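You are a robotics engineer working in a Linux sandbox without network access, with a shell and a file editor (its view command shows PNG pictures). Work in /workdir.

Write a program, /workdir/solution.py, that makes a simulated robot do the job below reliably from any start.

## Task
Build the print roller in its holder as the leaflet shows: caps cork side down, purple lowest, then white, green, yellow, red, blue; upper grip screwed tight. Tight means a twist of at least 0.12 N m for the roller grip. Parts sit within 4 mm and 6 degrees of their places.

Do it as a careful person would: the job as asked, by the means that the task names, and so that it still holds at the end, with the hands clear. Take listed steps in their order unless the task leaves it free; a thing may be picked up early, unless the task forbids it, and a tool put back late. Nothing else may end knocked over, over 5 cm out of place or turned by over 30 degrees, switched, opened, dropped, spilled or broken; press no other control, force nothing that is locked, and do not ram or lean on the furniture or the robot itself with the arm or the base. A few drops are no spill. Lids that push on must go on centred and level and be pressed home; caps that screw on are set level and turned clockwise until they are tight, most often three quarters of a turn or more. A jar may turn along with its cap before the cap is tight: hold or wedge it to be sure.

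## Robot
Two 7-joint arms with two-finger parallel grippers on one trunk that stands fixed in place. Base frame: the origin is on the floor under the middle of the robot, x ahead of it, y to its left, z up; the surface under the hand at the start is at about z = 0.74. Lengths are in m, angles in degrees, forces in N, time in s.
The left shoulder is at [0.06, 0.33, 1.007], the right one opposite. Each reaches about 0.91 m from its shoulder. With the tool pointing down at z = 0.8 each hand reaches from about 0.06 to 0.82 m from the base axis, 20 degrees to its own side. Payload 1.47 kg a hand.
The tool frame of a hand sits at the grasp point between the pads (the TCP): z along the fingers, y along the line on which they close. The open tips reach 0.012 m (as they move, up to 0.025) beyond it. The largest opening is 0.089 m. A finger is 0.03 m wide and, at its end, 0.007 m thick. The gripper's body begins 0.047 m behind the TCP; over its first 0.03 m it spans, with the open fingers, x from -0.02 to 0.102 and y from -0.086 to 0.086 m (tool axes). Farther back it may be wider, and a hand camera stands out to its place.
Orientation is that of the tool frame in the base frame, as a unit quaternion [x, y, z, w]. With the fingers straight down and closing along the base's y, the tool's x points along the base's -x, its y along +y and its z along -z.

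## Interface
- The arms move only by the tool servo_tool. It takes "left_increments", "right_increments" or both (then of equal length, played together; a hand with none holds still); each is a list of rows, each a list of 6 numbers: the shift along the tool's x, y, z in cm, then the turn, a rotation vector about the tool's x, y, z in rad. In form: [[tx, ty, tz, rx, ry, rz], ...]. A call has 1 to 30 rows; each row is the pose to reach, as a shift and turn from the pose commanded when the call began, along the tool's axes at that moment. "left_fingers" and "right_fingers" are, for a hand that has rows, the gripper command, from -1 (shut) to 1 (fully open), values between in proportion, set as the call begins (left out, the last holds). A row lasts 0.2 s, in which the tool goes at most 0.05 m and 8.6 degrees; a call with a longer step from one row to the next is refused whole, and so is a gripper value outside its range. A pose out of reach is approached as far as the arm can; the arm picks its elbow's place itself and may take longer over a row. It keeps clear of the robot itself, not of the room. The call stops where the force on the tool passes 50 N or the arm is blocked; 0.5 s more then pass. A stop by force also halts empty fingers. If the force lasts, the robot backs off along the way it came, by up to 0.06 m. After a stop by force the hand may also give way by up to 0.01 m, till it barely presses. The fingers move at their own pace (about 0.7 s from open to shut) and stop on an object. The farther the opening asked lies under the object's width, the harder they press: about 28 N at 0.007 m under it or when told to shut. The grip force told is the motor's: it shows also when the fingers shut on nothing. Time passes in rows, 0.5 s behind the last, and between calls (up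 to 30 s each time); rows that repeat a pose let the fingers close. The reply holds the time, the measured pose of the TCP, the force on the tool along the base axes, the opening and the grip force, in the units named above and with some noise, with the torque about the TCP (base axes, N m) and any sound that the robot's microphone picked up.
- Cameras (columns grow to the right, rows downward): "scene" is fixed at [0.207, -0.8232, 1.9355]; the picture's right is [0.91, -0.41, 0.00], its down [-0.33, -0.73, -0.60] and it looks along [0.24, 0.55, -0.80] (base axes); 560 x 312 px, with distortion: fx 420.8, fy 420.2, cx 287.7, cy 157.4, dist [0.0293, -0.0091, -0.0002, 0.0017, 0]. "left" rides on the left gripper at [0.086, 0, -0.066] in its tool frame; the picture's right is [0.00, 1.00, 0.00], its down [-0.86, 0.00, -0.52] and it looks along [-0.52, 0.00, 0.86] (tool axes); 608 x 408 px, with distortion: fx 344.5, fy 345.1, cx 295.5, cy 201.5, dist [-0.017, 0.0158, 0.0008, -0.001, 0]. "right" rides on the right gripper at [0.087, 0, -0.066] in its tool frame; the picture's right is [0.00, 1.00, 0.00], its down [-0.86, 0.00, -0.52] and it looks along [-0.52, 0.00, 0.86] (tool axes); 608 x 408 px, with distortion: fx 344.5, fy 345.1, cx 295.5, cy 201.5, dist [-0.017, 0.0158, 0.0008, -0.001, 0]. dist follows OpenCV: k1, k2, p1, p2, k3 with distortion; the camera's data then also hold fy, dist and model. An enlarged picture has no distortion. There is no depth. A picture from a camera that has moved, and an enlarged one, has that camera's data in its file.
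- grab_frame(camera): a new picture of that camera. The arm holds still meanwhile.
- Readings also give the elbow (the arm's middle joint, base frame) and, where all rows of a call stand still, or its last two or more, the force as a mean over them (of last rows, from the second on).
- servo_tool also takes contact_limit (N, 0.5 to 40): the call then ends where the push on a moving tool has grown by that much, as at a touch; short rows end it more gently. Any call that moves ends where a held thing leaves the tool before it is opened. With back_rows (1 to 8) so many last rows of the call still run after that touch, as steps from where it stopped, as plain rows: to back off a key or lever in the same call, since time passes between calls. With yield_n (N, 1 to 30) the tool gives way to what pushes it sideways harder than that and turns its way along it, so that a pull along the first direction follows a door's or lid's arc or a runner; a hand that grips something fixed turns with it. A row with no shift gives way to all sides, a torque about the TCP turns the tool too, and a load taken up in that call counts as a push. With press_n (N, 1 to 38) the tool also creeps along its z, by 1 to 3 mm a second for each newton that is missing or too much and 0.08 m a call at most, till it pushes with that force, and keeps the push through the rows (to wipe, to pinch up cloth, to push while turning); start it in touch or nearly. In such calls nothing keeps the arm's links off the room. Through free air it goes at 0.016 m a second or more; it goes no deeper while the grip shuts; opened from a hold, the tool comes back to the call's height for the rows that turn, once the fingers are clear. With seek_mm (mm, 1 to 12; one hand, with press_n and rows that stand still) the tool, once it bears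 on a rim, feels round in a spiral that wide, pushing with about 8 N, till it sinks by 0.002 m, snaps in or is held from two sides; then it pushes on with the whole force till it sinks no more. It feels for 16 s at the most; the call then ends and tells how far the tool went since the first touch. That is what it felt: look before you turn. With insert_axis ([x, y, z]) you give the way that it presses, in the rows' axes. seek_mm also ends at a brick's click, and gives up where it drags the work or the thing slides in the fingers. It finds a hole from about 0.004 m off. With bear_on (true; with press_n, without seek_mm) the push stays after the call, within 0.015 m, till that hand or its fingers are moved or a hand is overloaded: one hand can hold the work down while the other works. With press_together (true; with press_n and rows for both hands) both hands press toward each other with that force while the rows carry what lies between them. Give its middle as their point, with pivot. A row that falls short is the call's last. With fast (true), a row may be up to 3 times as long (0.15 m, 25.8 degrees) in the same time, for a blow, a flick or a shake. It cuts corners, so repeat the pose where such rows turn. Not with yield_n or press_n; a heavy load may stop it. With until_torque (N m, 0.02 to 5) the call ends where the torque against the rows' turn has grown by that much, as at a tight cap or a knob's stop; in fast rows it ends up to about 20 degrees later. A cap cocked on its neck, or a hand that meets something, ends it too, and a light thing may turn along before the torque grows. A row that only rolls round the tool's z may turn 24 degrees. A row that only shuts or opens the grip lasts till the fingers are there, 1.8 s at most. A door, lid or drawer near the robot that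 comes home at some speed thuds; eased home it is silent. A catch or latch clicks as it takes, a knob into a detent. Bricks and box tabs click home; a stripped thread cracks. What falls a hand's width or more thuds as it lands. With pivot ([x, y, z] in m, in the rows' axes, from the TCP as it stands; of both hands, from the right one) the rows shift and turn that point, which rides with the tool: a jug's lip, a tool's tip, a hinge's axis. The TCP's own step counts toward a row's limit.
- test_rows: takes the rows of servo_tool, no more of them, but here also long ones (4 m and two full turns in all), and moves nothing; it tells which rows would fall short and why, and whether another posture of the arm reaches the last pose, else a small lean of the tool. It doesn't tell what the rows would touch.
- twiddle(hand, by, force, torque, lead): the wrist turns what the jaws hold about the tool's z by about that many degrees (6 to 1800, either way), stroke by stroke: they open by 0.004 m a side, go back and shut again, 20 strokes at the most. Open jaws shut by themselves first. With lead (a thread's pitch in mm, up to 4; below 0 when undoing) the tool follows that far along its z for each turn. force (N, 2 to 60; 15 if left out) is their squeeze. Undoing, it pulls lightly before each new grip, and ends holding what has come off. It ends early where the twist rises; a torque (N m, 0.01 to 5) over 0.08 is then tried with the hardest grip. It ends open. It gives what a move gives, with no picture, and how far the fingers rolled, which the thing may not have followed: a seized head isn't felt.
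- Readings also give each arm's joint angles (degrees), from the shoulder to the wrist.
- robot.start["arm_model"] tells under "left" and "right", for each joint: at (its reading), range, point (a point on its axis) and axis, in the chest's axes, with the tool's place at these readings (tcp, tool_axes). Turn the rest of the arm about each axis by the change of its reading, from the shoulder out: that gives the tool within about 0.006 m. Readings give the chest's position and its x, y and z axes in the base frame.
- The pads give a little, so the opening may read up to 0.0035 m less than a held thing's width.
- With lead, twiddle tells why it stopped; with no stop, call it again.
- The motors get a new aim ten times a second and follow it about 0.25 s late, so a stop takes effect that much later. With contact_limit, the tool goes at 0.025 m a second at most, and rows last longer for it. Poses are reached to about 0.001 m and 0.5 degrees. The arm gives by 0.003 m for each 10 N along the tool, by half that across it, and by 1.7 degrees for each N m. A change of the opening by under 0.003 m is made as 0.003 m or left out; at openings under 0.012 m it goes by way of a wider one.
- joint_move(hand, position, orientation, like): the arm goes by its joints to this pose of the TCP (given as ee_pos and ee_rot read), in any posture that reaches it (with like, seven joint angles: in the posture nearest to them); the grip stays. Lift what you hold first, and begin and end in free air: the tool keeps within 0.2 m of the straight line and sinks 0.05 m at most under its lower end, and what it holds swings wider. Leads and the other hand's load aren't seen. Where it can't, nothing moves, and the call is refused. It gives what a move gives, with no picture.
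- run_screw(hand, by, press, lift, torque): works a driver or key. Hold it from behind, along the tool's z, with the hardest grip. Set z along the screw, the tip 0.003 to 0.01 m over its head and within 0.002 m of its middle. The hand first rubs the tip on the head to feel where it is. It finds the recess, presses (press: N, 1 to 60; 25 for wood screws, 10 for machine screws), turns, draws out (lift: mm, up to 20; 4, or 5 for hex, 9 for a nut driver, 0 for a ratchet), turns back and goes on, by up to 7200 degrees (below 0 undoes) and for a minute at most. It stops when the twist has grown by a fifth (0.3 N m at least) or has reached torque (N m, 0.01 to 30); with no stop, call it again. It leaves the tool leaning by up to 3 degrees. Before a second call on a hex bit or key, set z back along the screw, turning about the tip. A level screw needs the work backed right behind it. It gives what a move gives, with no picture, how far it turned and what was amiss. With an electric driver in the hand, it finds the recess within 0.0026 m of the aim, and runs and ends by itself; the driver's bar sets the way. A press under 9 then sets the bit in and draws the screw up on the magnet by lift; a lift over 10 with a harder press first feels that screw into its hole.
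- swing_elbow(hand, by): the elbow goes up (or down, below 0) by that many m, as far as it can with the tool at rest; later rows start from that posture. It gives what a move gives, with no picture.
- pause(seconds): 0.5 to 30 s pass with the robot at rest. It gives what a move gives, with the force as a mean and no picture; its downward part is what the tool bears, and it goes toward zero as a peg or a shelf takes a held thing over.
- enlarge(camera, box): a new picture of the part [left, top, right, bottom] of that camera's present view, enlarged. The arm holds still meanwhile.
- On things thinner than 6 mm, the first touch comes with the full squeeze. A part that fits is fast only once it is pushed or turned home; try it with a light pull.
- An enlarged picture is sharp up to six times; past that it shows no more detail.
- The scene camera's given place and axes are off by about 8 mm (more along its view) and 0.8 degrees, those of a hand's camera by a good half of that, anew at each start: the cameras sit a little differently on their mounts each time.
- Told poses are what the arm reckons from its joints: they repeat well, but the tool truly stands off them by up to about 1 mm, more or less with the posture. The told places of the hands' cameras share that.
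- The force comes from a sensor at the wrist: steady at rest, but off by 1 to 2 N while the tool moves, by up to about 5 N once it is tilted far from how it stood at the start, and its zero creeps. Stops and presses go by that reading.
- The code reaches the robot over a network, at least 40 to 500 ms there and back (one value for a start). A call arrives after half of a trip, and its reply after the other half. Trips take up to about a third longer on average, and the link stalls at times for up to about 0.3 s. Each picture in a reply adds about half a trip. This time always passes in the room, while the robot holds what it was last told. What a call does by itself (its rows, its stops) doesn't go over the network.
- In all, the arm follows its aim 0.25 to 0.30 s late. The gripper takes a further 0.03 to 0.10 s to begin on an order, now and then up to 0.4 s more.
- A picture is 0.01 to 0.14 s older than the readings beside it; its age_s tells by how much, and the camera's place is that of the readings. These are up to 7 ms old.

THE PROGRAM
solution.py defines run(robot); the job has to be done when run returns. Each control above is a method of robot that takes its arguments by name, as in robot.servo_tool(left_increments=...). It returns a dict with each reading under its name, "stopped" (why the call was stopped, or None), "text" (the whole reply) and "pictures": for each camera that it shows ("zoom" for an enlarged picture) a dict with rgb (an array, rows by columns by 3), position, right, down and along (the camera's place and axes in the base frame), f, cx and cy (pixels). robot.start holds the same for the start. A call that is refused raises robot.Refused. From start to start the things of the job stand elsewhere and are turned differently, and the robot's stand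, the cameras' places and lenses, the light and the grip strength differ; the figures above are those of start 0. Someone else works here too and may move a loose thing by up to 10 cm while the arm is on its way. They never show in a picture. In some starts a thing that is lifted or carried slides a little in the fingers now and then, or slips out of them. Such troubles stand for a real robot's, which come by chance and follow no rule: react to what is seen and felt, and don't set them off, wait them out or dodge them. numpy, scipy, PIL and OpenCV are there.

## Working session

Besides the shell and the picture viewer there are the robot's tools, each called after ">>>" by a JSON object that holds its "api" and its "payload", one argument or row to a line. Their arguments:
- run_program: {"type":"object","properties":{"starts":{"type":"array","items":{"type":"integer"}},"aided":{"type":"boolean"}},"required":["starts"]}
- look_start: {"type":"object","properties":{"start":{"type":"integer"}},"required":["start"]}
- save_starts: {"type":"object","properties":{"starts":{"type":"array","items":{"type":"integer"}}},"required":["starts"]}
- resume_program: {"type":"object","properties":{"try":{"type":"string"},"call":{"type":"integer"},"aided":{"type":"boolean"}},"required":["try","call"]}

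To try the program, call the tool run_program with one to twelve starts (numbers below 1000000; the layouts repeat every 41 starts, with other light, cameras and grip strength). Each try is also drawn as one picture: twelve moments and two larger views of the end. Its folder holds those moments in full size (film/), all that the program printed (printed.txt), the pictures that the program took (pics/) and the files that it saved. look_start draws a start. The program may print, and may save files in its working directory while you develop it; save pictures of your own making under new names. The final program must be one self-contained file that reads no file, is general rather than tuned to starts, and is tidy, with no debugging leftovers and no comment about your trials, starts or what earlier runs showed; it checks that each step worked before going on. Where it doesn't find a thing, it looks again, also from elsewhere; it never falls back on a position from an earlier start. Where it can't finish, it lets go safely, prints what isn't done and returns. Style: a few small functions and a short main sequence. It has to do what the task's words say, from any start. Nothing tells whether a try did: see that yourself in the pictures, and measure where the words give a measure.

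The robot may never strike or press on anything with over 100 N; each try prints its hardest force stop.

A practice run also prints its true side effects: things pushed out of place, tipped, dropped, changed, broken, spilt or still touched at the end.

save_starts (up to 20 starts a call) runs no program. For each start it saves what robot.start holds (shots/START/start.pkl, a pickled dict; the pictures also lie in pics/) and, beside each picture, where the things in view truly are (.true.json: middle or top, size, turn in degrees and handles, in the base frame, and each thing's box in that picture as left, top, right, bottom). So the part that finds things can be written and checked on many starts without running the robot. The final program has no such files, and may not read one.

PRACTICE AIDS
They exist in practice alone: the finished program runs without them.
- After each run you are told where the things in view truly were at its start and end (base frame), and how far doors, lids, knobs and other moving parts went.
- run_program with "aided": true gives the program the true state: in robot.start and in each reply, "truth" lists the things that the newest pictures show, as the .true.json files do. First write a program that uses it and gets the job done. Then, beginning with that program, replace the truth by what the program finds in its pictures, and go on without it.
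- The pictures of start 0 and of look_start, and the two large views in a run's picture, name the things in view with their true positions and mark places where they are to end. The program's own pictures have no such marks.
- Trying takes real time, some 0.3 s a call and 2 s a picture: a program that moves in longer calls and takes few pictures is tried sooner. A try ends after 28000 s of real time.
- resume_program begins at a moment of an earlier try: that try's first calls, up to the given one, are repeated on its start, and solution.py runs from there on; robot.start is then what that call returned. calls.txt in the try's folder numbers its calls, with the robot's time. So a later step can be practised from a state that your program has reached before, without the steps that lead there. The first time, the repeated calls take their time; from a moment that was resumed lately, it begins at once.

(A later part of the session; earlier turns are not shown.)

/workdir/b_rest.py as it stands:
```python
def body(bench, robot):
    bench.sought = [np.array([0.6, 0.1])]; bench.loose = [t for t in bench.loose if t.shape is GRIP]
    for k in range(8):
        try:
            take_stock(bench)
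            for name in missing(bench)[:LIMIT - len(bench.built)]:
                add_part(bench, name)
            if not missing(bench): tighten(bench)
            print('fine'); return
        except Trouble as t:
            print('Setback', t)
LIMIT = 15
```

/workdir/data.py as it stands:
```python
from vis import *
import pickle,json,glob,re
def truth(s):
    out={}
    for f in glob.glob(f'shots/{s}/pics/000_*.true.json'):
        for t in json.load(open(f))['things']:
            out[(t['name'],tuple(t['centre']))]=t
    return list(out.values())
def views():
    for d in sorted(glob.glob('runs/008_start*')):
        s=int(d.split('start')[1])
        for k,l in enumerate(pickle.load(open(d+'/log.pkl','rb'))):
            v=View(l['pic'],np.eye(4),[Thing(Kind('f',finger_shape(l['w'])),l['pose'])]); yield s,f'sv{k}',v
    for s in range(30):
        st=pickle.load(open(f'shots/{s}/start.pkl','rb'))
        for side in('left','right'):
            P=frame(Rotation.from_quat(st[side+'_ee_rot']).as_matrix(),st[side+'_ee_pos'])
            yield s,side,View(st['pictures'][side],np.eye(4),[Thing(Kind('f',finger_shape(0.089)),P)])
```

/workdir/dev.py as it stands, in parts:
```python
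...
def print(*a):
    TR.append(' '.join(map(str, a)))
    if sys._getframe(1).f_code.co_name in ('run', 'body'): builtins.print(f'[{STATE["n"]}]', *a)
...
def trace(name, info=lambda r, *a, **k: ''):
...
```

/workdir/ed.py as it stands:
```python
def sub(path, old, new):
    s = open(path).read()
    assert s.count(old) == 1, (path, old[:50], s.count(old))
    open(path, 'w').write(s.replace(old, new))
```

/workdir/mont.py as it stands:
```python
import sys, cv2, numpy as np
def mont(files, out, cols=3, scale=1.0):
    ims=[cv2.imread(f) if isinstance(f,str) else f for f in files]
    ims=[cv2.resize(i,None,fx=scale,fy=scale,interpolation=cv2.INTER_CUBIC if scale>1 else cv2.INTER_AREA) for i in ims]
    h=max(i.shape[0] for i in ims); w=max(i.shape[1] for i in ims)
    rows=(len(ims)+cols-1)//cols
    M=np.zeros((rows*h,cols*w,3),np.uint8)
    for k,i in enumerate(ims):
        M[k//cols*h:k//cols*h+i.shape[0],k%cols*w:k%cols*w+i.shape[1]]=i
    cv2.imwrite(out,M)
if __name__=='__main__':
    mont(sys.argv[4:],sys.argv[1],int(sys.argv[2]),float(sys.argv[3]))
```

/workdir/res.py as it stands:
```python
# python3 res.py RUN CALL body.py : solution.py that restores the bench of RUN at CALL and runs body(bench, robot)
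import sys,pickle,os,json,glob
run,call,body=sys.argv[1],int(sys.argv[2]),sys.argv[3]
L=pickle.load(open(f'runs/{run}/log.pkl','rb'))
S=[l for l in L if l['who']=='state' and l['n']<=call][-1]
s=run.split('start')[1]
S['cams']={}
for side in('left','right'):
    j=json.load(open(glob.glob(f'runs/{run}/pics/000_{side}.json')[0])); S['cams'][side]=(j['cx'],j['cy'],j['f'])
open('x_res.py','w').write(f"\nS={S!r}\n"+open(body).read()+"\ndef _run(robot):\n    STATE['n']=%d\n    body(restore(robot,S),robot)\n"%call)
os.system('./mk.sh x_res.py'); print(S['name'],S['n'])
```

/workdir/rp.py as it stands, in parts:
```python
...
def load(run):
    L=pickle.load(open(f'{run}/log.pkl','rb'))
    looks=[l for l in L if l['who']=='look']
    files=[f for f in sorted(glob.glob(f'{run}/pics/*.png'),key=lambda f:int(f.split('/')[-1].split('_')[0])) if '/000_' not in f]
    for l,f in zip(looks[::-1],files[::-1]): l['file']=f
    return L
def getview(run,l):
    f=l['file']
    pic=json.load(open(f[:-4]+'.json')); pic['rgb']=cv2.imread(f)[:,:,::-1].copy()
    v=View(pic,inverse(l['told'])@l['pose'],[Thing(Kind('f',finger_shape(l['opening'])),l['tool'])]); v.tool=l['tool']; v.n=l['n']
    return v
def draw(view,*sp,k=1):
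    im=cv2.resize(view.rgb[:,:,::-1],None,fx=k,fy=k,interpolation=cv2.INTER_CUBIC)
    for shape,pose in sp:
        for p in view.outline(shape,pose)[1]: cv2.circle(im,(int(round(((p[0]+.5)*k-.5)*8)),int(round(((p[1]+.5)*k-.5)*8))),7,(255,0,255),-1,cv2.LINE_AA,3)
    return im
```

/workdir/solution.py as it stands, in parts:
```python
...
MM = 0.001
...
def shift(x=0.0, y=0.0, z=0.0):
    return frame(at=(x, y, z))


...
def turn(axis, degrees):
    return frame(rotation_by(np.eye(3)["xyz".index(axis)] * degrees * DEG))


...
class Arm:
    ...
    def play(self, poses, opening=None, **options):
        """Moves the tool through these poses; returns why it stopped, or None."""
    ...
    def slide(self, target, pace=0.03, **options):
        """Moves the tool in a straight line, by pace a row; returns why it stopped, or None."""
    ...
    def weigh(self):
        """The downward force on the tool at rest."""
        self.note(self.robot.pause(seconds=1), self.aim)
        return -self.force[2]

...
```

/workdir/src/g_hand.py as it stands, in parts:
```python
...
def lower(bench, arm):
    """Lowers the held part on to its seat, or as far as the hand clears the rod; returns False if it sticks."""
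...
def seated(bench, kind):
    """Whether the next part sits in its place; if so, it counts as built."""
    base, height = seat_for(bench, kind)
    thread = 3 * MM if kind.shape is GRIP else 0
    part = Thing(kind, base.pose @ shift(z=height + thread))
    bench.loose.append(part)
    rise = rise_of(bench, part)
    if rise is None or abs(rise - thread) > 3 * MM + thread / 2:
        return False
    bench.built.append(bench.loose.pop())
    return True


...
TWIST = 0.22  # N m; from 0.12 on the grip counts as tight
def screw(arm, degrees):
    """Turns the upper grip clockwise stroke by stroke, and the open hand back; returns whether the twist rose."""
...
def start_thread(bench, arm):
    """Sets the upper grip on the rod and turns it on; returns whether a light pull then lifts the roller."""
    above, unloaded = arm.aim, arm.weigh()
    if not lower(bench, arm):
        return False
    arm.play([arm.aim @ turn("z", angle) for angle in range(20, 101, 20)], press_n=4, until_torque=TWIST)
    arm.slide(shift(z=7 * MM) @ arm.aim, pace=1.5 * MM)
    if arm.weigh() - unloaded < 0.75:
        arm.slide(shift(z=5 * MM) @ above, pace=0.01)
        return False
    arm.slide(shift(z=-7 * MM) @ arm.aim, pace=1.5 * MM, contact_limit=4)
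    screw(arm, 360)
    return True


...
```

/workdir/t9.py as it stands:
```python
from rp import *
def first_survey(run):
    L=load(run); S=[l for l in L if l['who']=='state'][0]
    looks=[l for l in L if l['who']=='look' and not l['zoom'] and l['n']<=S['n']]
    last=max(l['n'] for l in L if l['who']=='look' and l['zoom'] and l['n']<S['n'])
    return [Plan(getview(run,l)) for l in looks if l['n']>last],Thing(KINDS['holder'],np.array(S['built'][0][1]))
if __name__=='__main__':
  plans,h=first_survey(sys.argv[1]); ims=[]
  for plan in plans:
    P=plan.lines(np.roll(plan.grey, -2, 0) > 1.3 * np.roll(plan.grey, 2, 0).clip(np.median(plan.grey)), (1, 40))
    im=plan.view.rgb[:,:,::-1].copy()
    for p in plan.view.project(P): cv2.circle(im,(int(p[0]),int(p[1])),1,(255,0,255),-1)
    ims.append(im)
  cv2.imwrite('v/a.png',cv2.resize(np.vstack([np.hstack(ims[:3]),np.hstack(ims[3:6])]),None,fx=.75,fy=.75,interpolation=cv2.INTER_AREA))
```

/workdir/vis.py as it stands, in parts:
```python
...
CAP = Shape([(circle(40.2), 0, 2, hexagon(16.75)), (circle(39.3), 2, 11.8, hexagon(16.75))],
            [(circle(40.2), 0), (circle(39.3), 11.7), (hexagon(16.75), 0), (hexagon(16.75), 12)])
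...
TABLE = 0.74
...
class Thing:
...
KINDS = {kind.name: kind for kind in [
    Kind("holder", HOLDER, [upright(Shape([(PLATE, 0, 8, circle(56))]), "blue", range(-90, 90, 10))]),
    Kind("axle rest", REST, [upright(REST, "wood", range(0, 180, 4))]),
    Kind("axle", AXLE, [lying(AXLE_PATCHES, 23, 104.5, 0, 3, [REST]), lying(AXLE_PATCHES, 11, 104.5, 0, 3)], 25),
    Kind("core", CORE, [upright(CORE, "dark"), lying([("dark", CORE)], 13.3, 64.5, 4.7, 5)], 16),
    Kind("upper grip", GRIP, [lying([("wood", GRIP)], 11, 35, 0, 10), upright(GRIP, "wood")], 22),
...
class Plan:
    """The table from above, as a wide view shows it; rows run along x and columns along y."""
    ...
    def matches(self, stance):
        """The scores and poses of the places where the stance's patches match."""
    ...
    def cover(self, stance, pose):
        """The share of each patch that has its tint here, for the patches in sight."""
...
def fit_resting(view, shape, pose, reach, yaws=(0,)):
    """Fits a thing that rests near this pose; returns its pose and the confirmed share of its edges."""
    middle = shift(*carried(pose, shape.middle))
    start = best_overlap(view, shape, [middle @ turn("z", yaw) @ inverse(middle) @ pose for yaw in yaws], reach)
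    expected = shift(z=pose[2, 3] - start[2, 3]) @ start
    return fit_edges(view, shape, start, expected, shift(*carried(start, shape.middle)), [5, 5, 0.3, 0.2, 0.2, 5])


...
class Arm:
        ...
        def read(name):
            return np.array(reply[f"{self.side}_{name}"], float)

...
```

View /workdir/runs/039_start0/film.png

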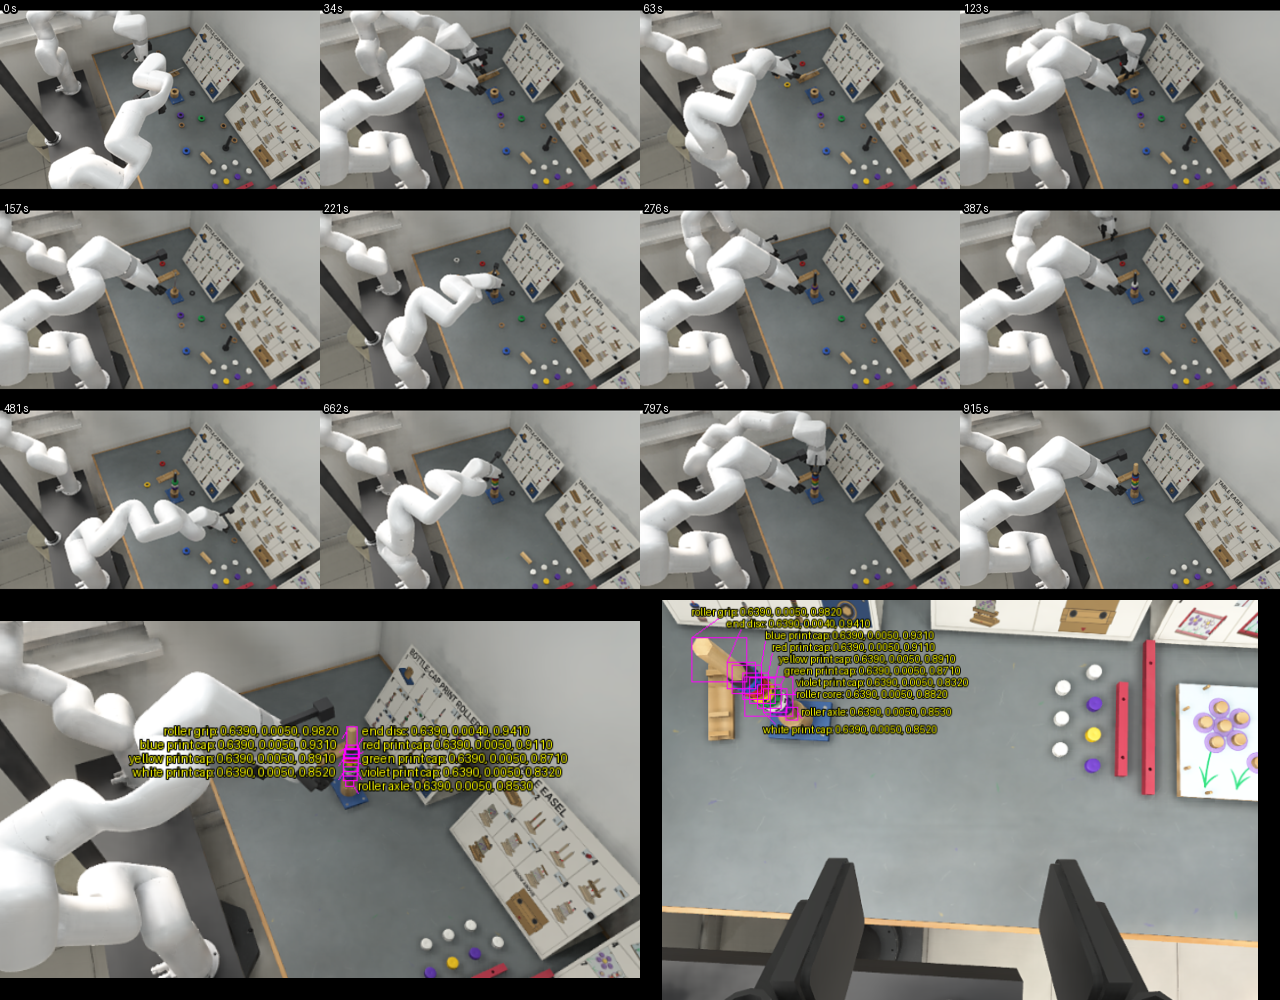

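```bash
cd /workdir && cat > st1.py <<'EOF'
import glob,re,sys,numpy as np,collections
R=collections.defaultdict(list); W=[]; SH=collections.defaultdict(list)
for f in sorted(glob.glob('runs/*/trace.txt')):
    n=int(f.split('/')[1][:3])
    if n<int(sys.argv[1]): continue
    T=open(f).read().split('\n'); w=[]; cur=None; fits=[]
    for l in T:
        m=re.match(r'== (.*) at call',l)
        if m: cur=m[1]
        m=re.match(r'   fit (\w+) #\d+ share ([\d.]+)',l)
        if m: fits.append((m[1],float(m[2])))
        if l.startswith('rise_of'):
            m=re.search(r"\('([a-z ]+)', (?:np.float64\()?([-\d.]+|None)",l)
            if m and m[2]!='None':
                R[m[1]].append(float(m[2])); SH['rise '+m[1]].append(fits[-1][1]); SH['rise-unc '+m[1]].append(round(fits[-1][1]-fits[-2][1],2))
        if l.startswith('line_up') and 'RAISED' not in l:
            k=max(i for i,x in enumerate(fits) if x[0]=='see_base')
            SH['base '+str(cur)].append(fits[k][1]); SH['held '+str(cur)].append(max(x[1] for x in fits[k-3:k]))
        if l.startswith('Arm.weigh'): w.append(float(l.split()[-1]))
        if l.startswith('start_thread'):
            if len(w)==2: W.append((round(w[1]-w[0],1),l.split()[-1]))
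            w=[]
for k,v in R.items(): print(k,len(v),'mean %.2f sd %.2f'%(np.mean(v),np.std(v)),sorted(v)[:3],sorted(v)[-3:])
print(sorted(W))
for k,v in sorted(SH.items()): print(k,len(v),'median',np.median(v),sorted(v)[:5])
EOF
python3 st1.py 20; echo; python3 st1.py 39
```

```text
axle 8 mean 1.31 sd 0.24 [1.0, 1.0, 1.3] [1.4, 1.4, 1.8]
core 8 mean -0.54 sd 0.43 [-1.2, -1.1, -0.9] [-0.3, -0.2, -0.0]
purple cap 8 mean -0.54 sd 0.44 [-1.4, -0.9, -0.7] [-0.4, -0.1, 0.1]
cork ring 40 mean 0.41 sd 0.45 [-0.5, -0.5, -0.4] [1.1, 1.2, 1.3]
white cap 8 mean -0.46 sd 0.32 [-0.9, -0.7, -0.7] [-0.3, -0.3, 0.2]
green cap 8 mean -1.12 sd 0.36 [-1.8, -1.4, -1.4] [-0.8, -0.8, -0.7]
yellow cap 8 mean -0.96 sd 0.32 [-1.7, -1.1, -1.0] [-0.7, -0.7, -0.7]
red cap 8 mean -1.44 sd 0.29 [-1.9, -1.7, -1.6] [-1.3, -1.2, -0.9]
blue cap 8 mean -0.44 sd 0.47 [-1.1, -1.1, -0.6] [-0.3, 0.2, 0.2]
end disc 8 mean -0.51 sd 0.34 [-1.0, -0.9, -0.7] [-0.3, -0.1, -0.0]
upper grip 16 mean 1.77 sd 1.64 [-0.4, -0.3, 0.1] [3.6, 3.7, 3.9]
[(1.0, 'True'), (1.1, 'True'), (1.1, 'True'), (1.2, 'True'), (1.5, 'True'), (1.7, 'True'), (1.8, 'True'), (2.0, 'True')]
base axle 8 median 0.96 [0.94, 0.95, 0.96, 0.96, 0.96]
base blue cap 8 median 0.77 [0.71, 0.72, 0.72, 0.75, 0.79]
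base core 8 median 0.59 [0.47, 0.5, 0.55, 0.58, 0.6]
base cork ring 40 median 0.85 [0.49, 0.62, 0.69, 0.76, 0.78]
base end disc 8 median 0.785 [0.47, 0.52, 0.74, 0.78, 0.79]
base green cap 8 median 0.835 [0.78, 0.8, 0.82, 0.83, 0.84]
base purple cap 8 median 0.83 [0.77, 0.81, 0.82, 0.83, 0.83]
base red cap 8 median 0.825 [0.73, 0.78, 0.8, 0.82, 0.83]
base upper grip 8 median 0.55 [0.49, 0.53, 0.54, 0.54, 0.56]
base white cap 8 median 0.885 [0.86, 0.87, 0.88, 0.88, 0.89]
base yellow cap 8 median 0.865 [0.78, 0.86, 0.86, 0.86, 0.87]
held axle 8 median 0.895 [0.85, 0.87, 0.87, 0.89, 0.9]
held blue cap 8 median 0.955 [0.92, 0.94, 0.95, 0.95, 0.96]
held core 8 median 0.895 [0.66, 0.82, 0.86, 0.87, 0.92]
held cork ring 40 median 0.95 [0.89, 0.89, 0.9, 0.91, 0.93]
held end disc 8 median 0.975 [0.96, 0.96, 0.97, 0.97, 0.98]
held green cap 8 median 0.945 [0.85, 0.91, 0.93, 0.94, 0.95]
held purple cap 8 median 0.92 [0.88, 0.91, 0.91, 0.91, 0.93]
held red cap 8 median 0.96 [0.89, 0.93, 0.94, 0.95, 0.97]
held upper grip 8 median 0.715 [0.64, 0.66, 0.68, 0.69, 0.74]
held white cap 8 median 0.98 [0.87, 0.95, 0.97, 0.98, 0.98]
held yellow cap 8 median 0.955 [0.92, 0.93, 0.94, 0.95, 0.96]
rise axle 8 median 0.93 [0.81, 0.89, 0.92, 0.93, 0.93]
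rise blue cap 8 median 0.93 [0.85, 0.91, 0.92, 0.93, 0.93]
rise core 8 median 0.925 [0.86, 0.88, 0.92, 0.92, 0.93]
rise cork ring 40 median 0.98 [0.89, 0.9, 0.92, 0.92, 0.93]
rise end disc 8 median 0.95 [0.93, 0.94, 0.94, 0.95, 0.95]
rise green cap 8 median 0.905 [0.88, 0.89, 0.89, 0.9, 0.91]
rise purple cap 8 median 0.9 [0.83, 0.9, 0.9, 0.9, 0.9]
rise red cap 8 median 0.91 [0.86, 0.88, 0.89, 0.91, 0.91]
rise upper grip 16 median 0.93 [0.83, 0.89, 0.89, 0.92, 0.92]
rise white cap 8 median 0.76 [0.65, 0.68, 0.68, 0.75, 0.77]
rise yellow cap 8 median 0.9299999999999999 [0.8, 0.82, 0.86, 0.92, 0.94]
rise-unc axle 8 median 0.14500000000000002 [0.01, 0.1, 0.13, 0.14, 0.15]
rise-unc blue cap 8 median 0.605 [0.56, 0.57, 0.58, 0.6, 0.61]
rise-unc core 8 median 0.685 [0.64, 0.64, 0.67, 0.68, 0.69]
rise-unc cork ring 40 median 0.21 [0.08, 0.12, 0.13, 0.13, 0.14]
rise-unc end disc 8 median 0.44 [0.32, 0.37, 0.39, 0.43, 0.45]
rise-unc green cap 8 median 0.555 [0.46, 0.48, 0.54, 0.55, 0.56]
rise-unc purple cap 8 median 0.36 [0.28, 0.29, 0.32, 0.35, 0.37]
rise-unc red cap 8 median 0.58 [0.54, 0.57, 0.57, 0.58, 0.58]
rise-unc upper grip 16 median 0.315 [0.16, 0.23, 0.25, 0.25, 0.26]
rise-unc white cap 8 median 0.485 [0.33, 0.36, 0.44, 0.48, 0.49]
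rise-unc yellow cap 8 median 0.5449999999999999 [0.48, 0.51, 0.51, 0.52, 0.57]Traceback (most recent call last):
  File "/workdir/st1.py", line 18, in <module>
    SH['base '+str(cur)].append(fits[k][1]); SH['held '+str(cur)].append(max(x[1] for x in fits[k-3:k]))
                                                                         ~~~^^^^^^^^^^^^^^^^^^^^^^^^^^^
ValueError: max() iterable argument is empty
```

```bash
cd /workdir && sed -i 's/max(x\[1\] for x in fits\[k-3:k\])/max([x[1] for x in fits[max(0,k-3):k]]+[0])/' st1.py; python3 st1.py 20 | head -14; grep -h -A3 "Arm.weigh" runs/0[12]*/trace.txt | grep -E "weigh|start_thread" | awk '{print $1,$NF}' | tr '\n' ' ' | cut -c1-2500
```

```text
axle 40 mean 1.24 sd 0.31 [0.5, 0.7, 0.8] [1.8, 1.8, 1.9]
core 40 mean -0.72 sd 0.69 [-2.4, -2.2, -1.8] [0.1, 0.2, 0.3]
purple cap 29 mean 0.46 sd 1.04 [-1.6, -1.4, -0.9] [2.0, 2.0, 2.3]
cork ring 142 mean 0.54 sd 0.53 [-0.6, -0.5, -0.5] [1.8, 1.9, 2.1]
white cap 29 mean 0.36 sd 0.80 [-1.3, -0.9, -0.7] [1.5, 1.5, 2.3]
green cap 29 mean 0.20 sd 0.97 [-1.8, -1.4, -1.4] [1.2, 1.6, 1.8]
yellow cap 28 mean -0.10 sd 0.69 [-1.7, -1.1, -1.0] [0.8, 1.1, 1.2]
red cap 28 mean -0.58 sd 0.73 [-1.9, -1.7, -1.6] [0.4, 0.7, 0.8]
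blue cap 27 mean 0.13 sd 0.75 [-1.1, -1.1, -1.0] [1.4, 1.5, 1.5]
end disc 27 mean -0.43 sd 0.37 [-1.1, -1.0, -0.9] [0.1, 0.1, 0.3]
upper grip 50 mean 1.80 sd 1.70 [-0.9, -0.4, -0.4] [4.0, 4.1, 4.5]
[(-0.4, 'False'), (-0.2, 'False'), (-0.1, 'False'), (0.0, 'False'), (0.0, 'False'), (0.0, 'False'), (0.0, 'False'), (0.1, 'False'), (0.1, 'False'), (0.1, 'False'), (0.1, 'False'), (0.1, 'False'), (0.1, 'False'), (0.2, 'False'), (0.2, 'False'), (0.3, 'False'), (0.3, 'False'), (0.3, 'False'), (0.3, 'False'), (0.4, 'False'), (0.4, 'False'), (0.5, 'False'), (0.6, 'True'), (0.9, 'True'), (1.0, 'True'), (1.0, 'True'), (1.0, 'True'), (1.1, 'True'), (1.1, 'True'), (1.1, 'True'), (1.1, 'True'), (1.1, 'True'), (1.2, 'True'), (1.3, 'True'), (1.3, 'True'), (1.4, 'True'), (1.4, 'True'), (1.4, 'True'), (1.4, 'True'), (1.4, 'True'), (1.5, 'True'), (1.5, 'True'), (1.5, 'True'), (1.5, 'True'), (1.6, 'True'), (1.7, 'True'), (1.8, 'True'), (2.0, 'True')]
base axle 46 median 0.96 [0.92, 0.92, 0.93, 0.93, 0.93]
base blue cap 27 median 0.76 [0.42, 0.58, 0.62, 0.68, 0.69]
Arm.weigh -0.1 Arm.weigh 1.4 start_thread True Arm.weigh 0.7 Arm.weigh 1.8 start_thread True Arm.weigh 0.5 Arm.weigh 1.6 start_thread True Arm.weigh -0.7 Arm.weigh -0.6 start_thread False Arm.weigh -0.9 Arm.weigh -0.7 start_thread False Arm.weigh -0.5 Arm.weigh -0.6 start_thread False Arm.weigh -1.0 Arm.weigh -0.9 start_thread False Arm.weigh -1.2 Arm.weigh -0.9 start_thread False Arm.weigh -1.0 Arm.weigh -0.9 start_thread False Arm.weigh -1.2 Arm.weigh -0.7 start_thread False Arm.weigh -1.1 Arm.weigh -0.9 start_thread False Arm.weigh -1.1 Arm.weigh -0.8 start_thread False Arm.weigh -1.2 Arm.weigh -0.9 start_thread False Arm.weigh -0.8 Arm.weigh -1.2 start_thread False Arm.weigh -1.2 Arm.weigh -1.2 start_thread False Arm.weigh -1.0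 Arm.weigh -1.0 start_thread False Arm.weigh -1.2 Arm.weigh -1.1 start_thread False Arm.weigh -1.1 Arm.weigh -1.1 start_thread False Arm.weigh -1.4 Arm.weigh -0.1 start_thread True Arm.weigh 0.3 Arm.weigh 1.8 start_thread True Arm.weigh -0.4 Arm.weigh -0.1 start_thread False Arm.weigh -0.7 Arm.weigh -0.3 start_thread False Arm.weigh -0.3 Arm.weigh -0.5 start_thread False Arm.weigh -0.4 Arm.weigh -0.3 start_thread False Arm.weigh -0.3 Arm.weigh 0.3 start_thread True Arm.weigh -0.2 Arm.weigh 1.2 start_thread True Arm.weigh 0.4 Arm.weigh 1.4 start_thread True Arm.weigh 0.4 Arm.weigh 0.4 start_thread False Arm.weigh 0.3 Arm.weigh 0.4 start_thread False Arm.weigh 0.1 Arm.weigh 0.5 start_thread False Arm.weigh -0.3 Arm.weigh 1.3 start_thread True Arm.weigh 0.5 Arm.weigh 1.9 start_thread True Arm.weigh 0.3 Arm.weigh 1.7 start_thread True Arm.weigh -0.7 Arm.weigh 0.6 start_thread True Arm.weigh 1.1 Arm.weigh 2.2 start_thread True Arm.weigh 0.5 Arm.weigh 1.9 start_thread True Arm.weigh 0.3 Arm.weigh 1.2 start_thread True Arm.weigh -0.1 Arm.weigh 1.3 start_thread True Arm.weigh -0.2 Arm.weigh 0.8 start_thread True Arm.weigh 0.1 Arm.weigh 1.6 start_thread True 
```

```bash
cd /workdir && cat > e3.py <<'EOF'
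from ed import sub
sub('src/g_hand.py', '''    above, unloaded = arm.aim, arm.weigh()
    if not lower(bench, arm):
        return False
    arm.play([arm.aim @ turn("z", angle) for angle in range(20, 101, 20)], press_n=4, until_torque=TWIST)
    arm.slide(shift(z=7 * MM) @ arm.aim, pace=1.5 * MM)
    if arm.weigh() - unloaded < 0.75:
        arm.slide(shift(z=5 * MM) @ above, pace=0.01)
        return False
    arm.slide(shift(z=-7 * MM) @ arm.aim, pace=1.5 * MM, contact_limit=4)
    screw(arm, 360)
    return True
''', '''    unloaded = arm.weigh()
    if not lower(bench, arm):
        return False
    arm.play([arm.aim @ turn("z", angle) for angle in range(20, 101, 20)], press_n=4, until_torque=TWIST)
    seat = arm.aim
    for lift in (7 * MM, 15 * MM):
        arm.slide(shift(z=lift) @ seat, pace=1.5 * MM)
        if arm.weigh() - unloaded > 0.75:
            arm.slide(seat, pace=1.5 * MM, contact_limit=4)
            screw(arm, 360)
            return True
    return False
''')
sub('src/g_hand.py', '''    if rise is None or abs(rise - thread) > 3 * MM + thread / 2:
''', '''    if rise is None or not -4 * MM < rise < 3 * MM + 1.5 * thread:
''')
EOF
python3 e3.py; grep -B12 "^start_thread" runs/039_start0/trace.txt | cut -c1-200; grep -B12 "^start_thread" runs/039_start3/trace.txt | cut -c1-200;  python3 res.py 032_start27 255 b_rest.py; sed -i 's/^LIMIT = 15/LIMIT = 10/' solution.py; grep -n "^LIMIT" solution.py
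```

```text
plan_pick [405-405] t=737 cpu=0.1 ('upper grip', ('left', 'az -60 lean 0', array([ 32.7,  30.6,   8. ,  98.5,  -5.2,  51.3, -16.9])))
   fit pick #409 share 0.97 [ 0.1 -0.6  0.4 -0.1 -0.  -0. ]
pick [405-413] t=753 cpu=0.2 (array([520.9, -60.9, 775.3]), 'opening 22.0')
   fit see_held #417 share 0.69 [-0.1  0.3 -0.3  0.3 -0.7  1.4]
   fit see_held #417 share 0.69 [-0.1  0.3 -0.3  0.3 -0.7  1.4]
   fit see_held #417 share 0.69 [-0.1  0.3 -0.3  0.3 -0.7  1.4]
   fit see_base #417 share 0.59 [ 0.2 -0.1  0.   0.1  0.4 -0. ]
line_up [413-419] t=760 cpu=0.3 (0, 'az -19 lean 0', array([28.6, 43.7,  1.4, 49.3, -0.8, 86.6, 11. ]), array([-0.4,  0.2, -0.2, -0.1,  0.2,  0.1]), 'z 996.3')
Arm.weigh [419-420] t=761 cpu=0.0 0.1
lower [420-421] t=763 cpu=0.0 (True, array([0. , 0.6, 2.5]), 'z 989.4', 'lag 1.8')
Arm.weigh [423-424] t=769 cpu=0.0 1.3
screw [425-427] t=800 cpu=0.1 (False, array([639.1,   4.6, 988. ]), np.float64(-26.7))
start_thread [419-427] t=800 cpu=0.1 True
plan_pick [385-385] t=784 cpu=0.1 ('upper grip', ('right', 'az -27 lean 0', array([  4.2,  17. ,   0.3, 119.1,  -0.1,  43.9,  31.2])))
   fit pick #390 share 0.98 [ 0.4 -0.3  0.7 -0.1 -0.1  0.1]
pick [385-394] t=799 cpu=0.2 (array([ 581.8, -299.5,  775.7]), 'opening 22.1')
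   fit see_held #396 share 0.79 [ 0.1  0.2  0.1 -0.4  0.  -0.4]
   fit see_held #396 share 0.77 [ 0.1  0.2  0.1 -0.4  0.  -0.4]
   fit see_held #396 share 0.78 [ 0.1  0.2  0.1 -0.4  0.  -0.4]
   fit see_base #396 share 0.63 [ 0.1  0.1  0.  -0.3  0.3 -0. ]
line_up [394-404] t=813 cpu=0.2 (0, 'az 20 lean -1', array([23.7, 26.8,  6.4, 76. , -2.6, 78.2,  9.6]), array([ 0. , -0.2, -0.7, -0. , -0.2, -0.2]), 'z 997.8')
Arm.weigh [404-405] t=815 cpu=0.0 -0.0
lower [405-406] t=817 cpu=0.0 (True, array([-0.1, -0.5,  1.9]), 'z 990.0', 'lag 1.4')
Arm.weigh [408-409] t=823 cpu=0.0 1.1
screw [410-412] t=855 cpu=0.1 (False, array([589.2, -42.8, 988.6]), np.float64(-8.9))
start_thread [404-412] t=855 cpu=0.1 True
blue cap 242
1537:LIMIT = 10
```

>>> {"api": "resume_program", "payload": {
  "try": "032_start27",
  "call": 255
}}

```text
start 27: the program ran to its end; ended at 1468 s after 463 calls; force stops 0; side effects: none; picture: runs/040_start27/film.png
truly, at the start (base frame, m): roller axle middle [0.513, 0.153, 0.763], turned 163.0 degrees; roller core middle [0.698, -0.067, 0.804], turned -113.0 degrees; violet print cap middle [0.607, -0.409, 0.746], turned 95.0 degrees; cork ring middle [0.709, 0.103, 0.744], turned -142.0 degrees; white print cap middle [0.672, 0.222, 0.746], turned -112.0 degrees; cork ring middle [0.565, 0.335, 0.744], turned 123.0 degrees; green print cap middle [0.526, -0.157, 0.746], turned 0.0 degrees; cork ring middle [0.609, -0.34, 0.744], turned 26.0 degrees; yellow print cap middle [0.836, 0.351, 0.746], turned 115.0 degrees; cork ring middle [0.703, 0.338, 0.744], turned 12.0 degrees; red print cap middle [0.503, 0.027, 0.746], turned -14.0 degrees; cork ring middle [0.553, -0.289, 0.744], turned -157.0 degrees; blue print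 cap middle [0.636, -0.218, 0.746], turned -55.0 degrees; end disc middle [0.387, 0.277, 0.744], turned -130.0 degrees; roller grip middle [0.501, -0.083, 0.751], turned 168.0 degrees; axle rest middle [0.494, 0.159, 0.749], turned -107.0 degrees
truly, at the end (base frame, m): roller axle middle [0.589, 0.005, 0.853], turned -30.0 degrees; roller core middle [0.589, 0.005, 0.882], turned -52.0 degrees; violet print cap middle [0.589, 0.006, 0.832], turned 8.0 degrees; cork ring middle [0.589, 0.005, 0.842], turned 162.0 degrees; white print cap middle [0.589, 0.006, 0.852], turned -113.0 degrees; cork ring middle [0.588, 0.005, 0.882], turned 89.0 degrees; green print cap middle [0.589, 0.005, 0.872], turned 8.0 degrees; cork ring middle [0.633, -0.165, 0.744], turned 39.0 degrees; yellow print cap middle [0.589, 0.006, 0.892], turned -112.0 degrees; cork ring middle [0.687, 0.225, 0.744], turned 9.0 degrees; red print cap middle [0.505, 0.006, 0.746], turned -26.0 degrees; blue print cap middle [0.612, -0.129, 0.746], turned -87.0 degrees; end disc middle [0.45, 0.269, 0.744], turned -123.0 degrees; roller grip middle [0.501, -0.083, 0.751], turned 168.0 degrees; axle rest middle [0.494, 0.159, 0.749], turned -107.0 degrees
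[392] Setback the purple cap does not lie cork side down
[715] fine
```

```bash
cd /workdir && grep -v "^   fit" runs/040_start27/trace.txt | cut -c1-190 | head -64
```

```text
rise_of [259-261] t=443 cpu=0.2 ('purple cap', None)
Bench.examine [276-279] t=484 cpu=2.2 ('purple cap', np.True_, array([771.9, 283.3, 746.2]), 180, np.float64(0.75))
Bench.examine [279-282] t=492 cpu=2.3 ('cork ring', np.True_, array([609.3,  45.4, 752.7]), 0, np.float64(0.66))
Bench.examine [282-286] t=504 cpu=2.6 ('cork ring', np.True_, array([ 588.8, -101.5,  744.1]), 0, np.float64(0.38))
Bench.examine [286-288] t=511 cpu=2.1 ('yellow cap', np.True_, array([601.4, -78.6, 750.8]), 165, np.float64(0.46))
Bench.survey [261-288] t=511 cpu=37.1 axle r(0.496,0.159|0.75) upper (0.501,-0.085|0.83) white (0.646,0.186|0.77) green (0.450,-0.149|0.73) red ca(0.504,0.005|0.85) blue c(0.612,-0.129|0.79)
== purple cap at call 288
Bench.examine [288-292] t=520 cpu=2.2 ('purple cap', np.True_, array([772.1, 283.6, 746.2]), 180, np.float64(0.75))
plan_pick [292-292] t=520 cpu=0.9 ('purple cap', None)
plan_pick [292-292] t=520 cpu=0.3 ('purple cap', ('left', 'az -0 lean 54', array([  8.5,  41.8,  -2.2, 114.8,   9.1, -30.6,  -2.6])))
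pick [292-301] t=538 cpu=0.3 (array([771.5, 283.8, 746.3]), 'opening 41.2')
  ! 307 servo_tool stopped in row 7 (left hand): the force on the tool changed by as much as was asked; the c []
set_down [301-309] t=554 cpu=0.3 [579.9 300.  760. ]
Bench.examine [309-313] t=562 cpu=2.4 ('purple cap', np.True_, array([580.9, 305.4, 760.1]), 90, np.float64(0.75))
plan_pick [313-313] t=562 cpu=0.1 ('purple cap', ('left', 'az -13 lean -29', array([ 4.4, 43. ,  0.4, 77.5, -4.3, 88.1, -7.2])))
pick [313-322] t=577 cpu=0.3 (array([580.1, 306.7, 759.6]), 'opening 40.9')
  ! 328 servo_tool stopped in row 8 (left hand): the force on the tool changed by as much as was asked; the c []
set_down [322-330] t=592 cpu=0.3 [580.  300.  745.9]
Bench.examine [346-348] t=632 cpu=2.4 ('purple cap', np.True_, array([600.5, -79.9, 751.4]), 165, np.float64(0.46))
Bench.examine [348-352] t=644 cpu=2.7 ('cork ring', np.True_, array([610. ,  43.4, 753.1]), 0, np.float64(0.53))
Bench.examine [352-356] t=656 cpu=2.3 ('cork ring', np.True_, array([ 587.7, -102.4,  744.2]), 0, np.float64(0.38))
Bench.examine [356-360] t=668 cpu=2.0 ('green cap', np.False_, array([ 461.9, -151.7,  760. ]), 90, np.float64(0.38))
Bench.examine [360-362] t=673 cpu=2.1 ('green cap', np.False_, array([ 833.8, -375.5,  745.9]), 180, np.float64(0.19))
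Bench.examine [362-365] t=682 cpu=2.2 ('green cap', np.False_, array([561.7, 147. , 745.9]), 180, np.float64(0.18))
Bench.examine [382-384] t=741 cpu=1.9 ('purple cap', np.True_, array([600.6, -79.9, 751.6]), 165, np.float64(0.43))
Bench.examine [384-388] t=754 cpu=2.6 ('cork ring', np.True_, array([610.1,  43.7, 753.2]), 0, np.float64(0.53))
Bench.examine [388-392] t=767 cpu=2.2 ('cork ring', np.True_, array([ 587.5, -102.2,  744.1]), 0, np.float64(0.38))
Bench.survey [330-392] t=767 cpu=94.6 axle r(0.491,0.161|0.92) upper (0.499,-0.084|0.88) white (0.646,0.186|0.79) green (0.450,-0.149|0.87) yellow(0.581,0.300|0.94) red ca(0.504,0.005|0.87) 
Setback the purple cap does not lie cork side down
rise_of [396-400] t=791 cpu=0.7 ('purple cap', None)
Bench.examine [416-418] t=831 cpu=2.2 ('purple cap', np.True_, array([600.5, -79.5, 751.5]), 165, np.float64(0.44))
Bench.examine [418-422] t=843 cpu=2.8 ('cork ring', np.True_, array([610.2,  43.5, 753.1]), 0, np.float64(0.54))
Bench.examine [422-426] t=855 cpu=2.4 ('cork ring', np.True_, array([ 587.8, -102.2,  744.1]), 0, np.float64(0.36))
Bench.examine [426-428] t=866 cpu=1.9 ('green cap', np.False_, array([ 462. , -152.6,  760. ]), 90, np.float64(0.35))
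Bench.examine [428-430] t=872 cpu=2.4 ('green cap', np.False_, array([444.5, 181.2, 745.9]), 180, np.float64(0.22))
Bench.examine [430-434] t=879 cpu=2.8 ('green cap', np.False_, array([ 833.6, -375.3,  745.9]), 180, np.float64(0.21))
Bench.examine [452-454] t=939 cpu=2.1 ('purple cap', np.True_, array([600.6, -79.7, 751.7]), 165, np.float64(0.41))
Bench.examine [454-458] t=952 cpu=2.5 ('cork ring', np.True_, array([610.1,  43.4, 753. ]), 0, np.float64(0.55))
Bench.examine [458-462] t=966 cpu=2.2 ('cork ring', np.True_, array([ 587.8, -102. ,  744.2]), 0, np.float64(0.37))
Bench.survey [400-462] t=966 cpu=97.5 axle r(0.489,0.161|0.92) upper (0.501,-0.084|0.86) white (0.646,0.186|0.77) green (0.450,-0.150|0.85) yellow(0.581,0.300|0.94) red ca(0.505,0.005|0.83) 
== purple cap at call 462
Bench.examine [462-466] t=977 cpu=2.0 ('purple cap', np.True_, array([600.7, -79.9, 751.6]), 165, np.float64(0.41))
plan_pick [466-466] t=977 cpu=0.3 ('purple cap', None)
plan_pick [466-466] t=977 cpu=0.3 ('purple cap', ('right', 'az 83 lean 39', array([   2. ,   28.6,   11.8,  109.5,   50.8,   43.5, -107.3])))
pick [466-473] t=988 cpu=0.2 (array([601.2, -80.4, 751.9]), 'opening 41.2')
  ! 481 servo_tool stopped in row 8 (right hand): the force on the tool changed by as much as was asked; the  []
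set_down [473-483] t=1016 cpu=0.6 [519.9 359.9 760. ]
Bench.examine [483-487] t=1025 cpu=2.2 ('purple cap', np.True_, array([526.5, 353.9, 760.1]), 90, np.float64(0.41))
plan_pick [487-487] t=1025 cpu=0.1 ('purple cap', ('left', 'az 55 lean -29', array([-11. ,  26.2,  -1.2, 106.3,  21. ,  71.1,  31.7])))
pick [487-495] t=1040 cpu=0.4 (array([527.1, 355.5, 759.7]), 'opening 41.6')
  ! 501 servo_tool stopped in row 8 (left hand): the force on the tool changed by as much as was asked; the c []
set_down [495-503] t=1055 cpu=0.2 [640.  360.  745.9]
Bench.examine [519-522] t=1093 cpu=2.2 ('purple cap', np.True_, array([640.9, 360.2, 745.5]), 0, np.float64(0.93))
Bench.examine [522-525] t=1102 cpu=2.4 ('cork ring', np.True_, array([609.4,  45.2, 752.8]), 0, np.float64(0.52))
Bench.examine [525-529] t=1114 cpu=2.1 ('green cap', np.False_, array([ 462.3, -148.3,  760. ]), 90, np.float64(0.26))
Bench.examine [529-532] t=1121 cpu=2.0 ('green cap', np.False_, array([ 833.7, -375.2,  745.9]), 180, np.float64(0.2))
Bench.examine [532-535] t=1129 cpu=1.9 ('green cap', np.False_, array([445. , 181.2, 745.9]), 180, np.float64(0.18))
Bench.examine [552-555] t=1184 cpu=2.1 ('purple cap', np.True_, array([641.1, 360. , 745.5]), 0, np.float64(0.94))
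Bench.examine [555-558] t=1196 cpu=2.4 ('cork ring', np.True_, array([609.3,  45.3, 752.9]), 0, np.float64(0.52))
Bench.survey [503-558] t=1196 cpu=68.1 axle r(0.490,0.161|0.91) upper (0.499,-0.084|0.87) purple(0.641,0.360|0.94) white (0.646,0.186|0.76) green (0.449,-0.149|0.85) yellow(0.582,0.300|0.87)
plan_pick [558-558] t=1196 cpu=0.1 ('purple cap', ('left', 'az -0 lean 40', array([ -8.5,  21. ,   2.9, 139.5,  -8.3, -20.5,   2.7])))
pick [558-567] t=1215 cpu=0.3 (array([640.1, 360.8, 745.7]), 'opening 41.6')
line_up [567-571] t=1220 cpu=0.3 (0, 'az -38 lean 41', array([ 16.2,   6.8,  16.2, 124. ,  14.9,   8.9, -19.8]), array([-0.2,  0.4, -0.1, -0.2, -0.1,  0. ]), 'z 988.7')
lower [571-573] t=1228 cpu=0.0 (True, array([ 0. , -0.5,  0. ]), 'z 872.6', 'lag -0.4')
```

```bash
cd /workdir && cat rp.py; cat t11.py | head -40; ls runs/040_start27/pics | head -30 | tr '\n' ' '
```

```text
from vis import *
import pickle,json,glob,sys
from mont import mont
np.set_printoptions(precision=2,suppress=True,linewidth=200)
def st(p): return as_step(p)/np.repeat([MM,DEG],3)
def load(run):
    L=pickle.load(open(f'{run}/log.pkl','rb'))
    looks=[l for l in L if l['who']=='look']
    files=[f for f in sorted(glob.glob(f'{run}/pics/*.png'),key=lambda f:int(f.split('/')[-1].split('_')[0])) if '/000_' not in f]
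    for l,f in zip(looks[::-1],files[::-1]): l['file']=f
    return L
def getview(run,l):
    f=l['file']
    pic=json.load(open(f[:-4]+'.json')); pic['rgb']=cv2.imread(f)[:,:,::-1].copy()
    v=View(pic,inverse(l['told'])@l['pose'],[Thing(Kind('f',finger_shape(l['opening'])),l['tool'])]); v.tool=l['tool']; v.n=l['n']
    return v
def draw(view,*sp,k=1):
    im=cv2.resize(view.rgb[:,:,::-1],None,fx=k,fy=k,interpolation=cv2.INTER_CUBIC)
    for shape,pose in sp:
        for p in view.outline(shape,pose)[1]: cv2.circle(im,(int(round(((p[0]+.5)*k-.5)*8)),int(round(((p[1]+.5)*k-.5)*8))),7,(255,0,255),-1,cv2.LINE_AA,3)
    return im
# survey offline on the recorded first surveys, against the truth
from t9 import *
from data import truth
from tplan import nm
import time
ALL=ORDER
for run in sorted(sum([glob.glob(f'runs/{a}*') for a in sys.argv[1:]],[])):
    try: plans,h=first_survey(run)
    except Exception: continue
    T=truth(int(run.split('start')[1])%41); loose=[]; t0=time.time()
    for name,kind in KINDS.items():
        count={"axle rest":1,"bottle cap":0}.get(name,ALL.count(name))
        loose+=spot(plans,kind,count,[h]+loose) if count else []
    out=[]
    for t in loose:
        d=min([np.linalg.norm(t.middle-x['centre']) for x in T if nm(x['name'])==t.kind.name],default=0)
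        out.append(f'{t.kind.name[:3]}{t.worth*100:.0f}'+(f'!!{d*1000:.0f}' if d>0.006 else ''))
    print(run[5:],len(loose),' '.join(out),round(time.time()-t0),flush=True)
295_scene.json 295_scene.png 301_zoom.json 301_zoom.png 303_left.json 303_left.png 305_left.json 305_left.png 307_left.json 307_left.png 309_left.json 309_left.png 313_right.json 313_right.png 315_right.json 315_right.png 317_right.json 317_right.png 321_zoom.json 321_zoom.png 324_zoom.json 324_zoom.png 328_zoom.json 328_zoom.png 331_zoom.json 331_zoom.png 335_zoom.json 335_zoom.png 340_zoom.json 340_zoom.png 
```

```bash
cd /workdir && cat > t23.py <<'EOF'
from rp import *
run='runs/040_start27'; L=load(run)
S=[l for l in L if l['who']=='state'][0]
built=[Thing(KINDS[n],np.array(p)) for n,p in S['built']]
for lo,hi in ((261,276),(330,346)):
    looks=[l for l in L if l['who']=='look' and not l['zoom'] and lo<l['n']<=hi]
    plans=[]
    for l in looks:
        v=getview(run,l); v.screens+=built[1:]; plans.append(Plan(v))
    kind=KINDS['green cap']; stance=kind.stances[0]; ims=[]
    for plan,l in zip(plans,looks):
        for score,pose in itertools.islice(plan.matches(stance),4):
            pose,share=fit_resting(plan.view,kind.shape,pose,8*MM,range(0,60,10))
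            covers=[c for o in plans for c in o.cover(stance,pose)]
            print(l['n'],l['side'],pose[:3,3]*1000,round(score,2),round(share,2),np.round(covers,2))
        ims.append(draw(plan.view,(CAP,shift(0.45,-0.149,TABLE))))
    cv2.imwrite(f'v/g{lo}.png',np.vstack([np.hstack(ims[k:k+3]+[ims[0]*0]*(3-len(ims[k:k+3]))) for k in range(0,len(ims),3)])[::1,::1])
EOF
python3 t23.py
```

```text
263 left [ 449.63 -148.02  739.99] 0.52 0.93 [0.98]
269 left [ 449.89 -148.71  739.92] 0.93 0.88 [0.98]
276 right [ 449.29 -150.1   740.  ] 0.63 0.85 [1.]
333 left [ 449.98 -148.2   739.99] 0.6 0.86 []
346 right [ 449.02 -150.02  740.  ] 0.63 0.84 []
```

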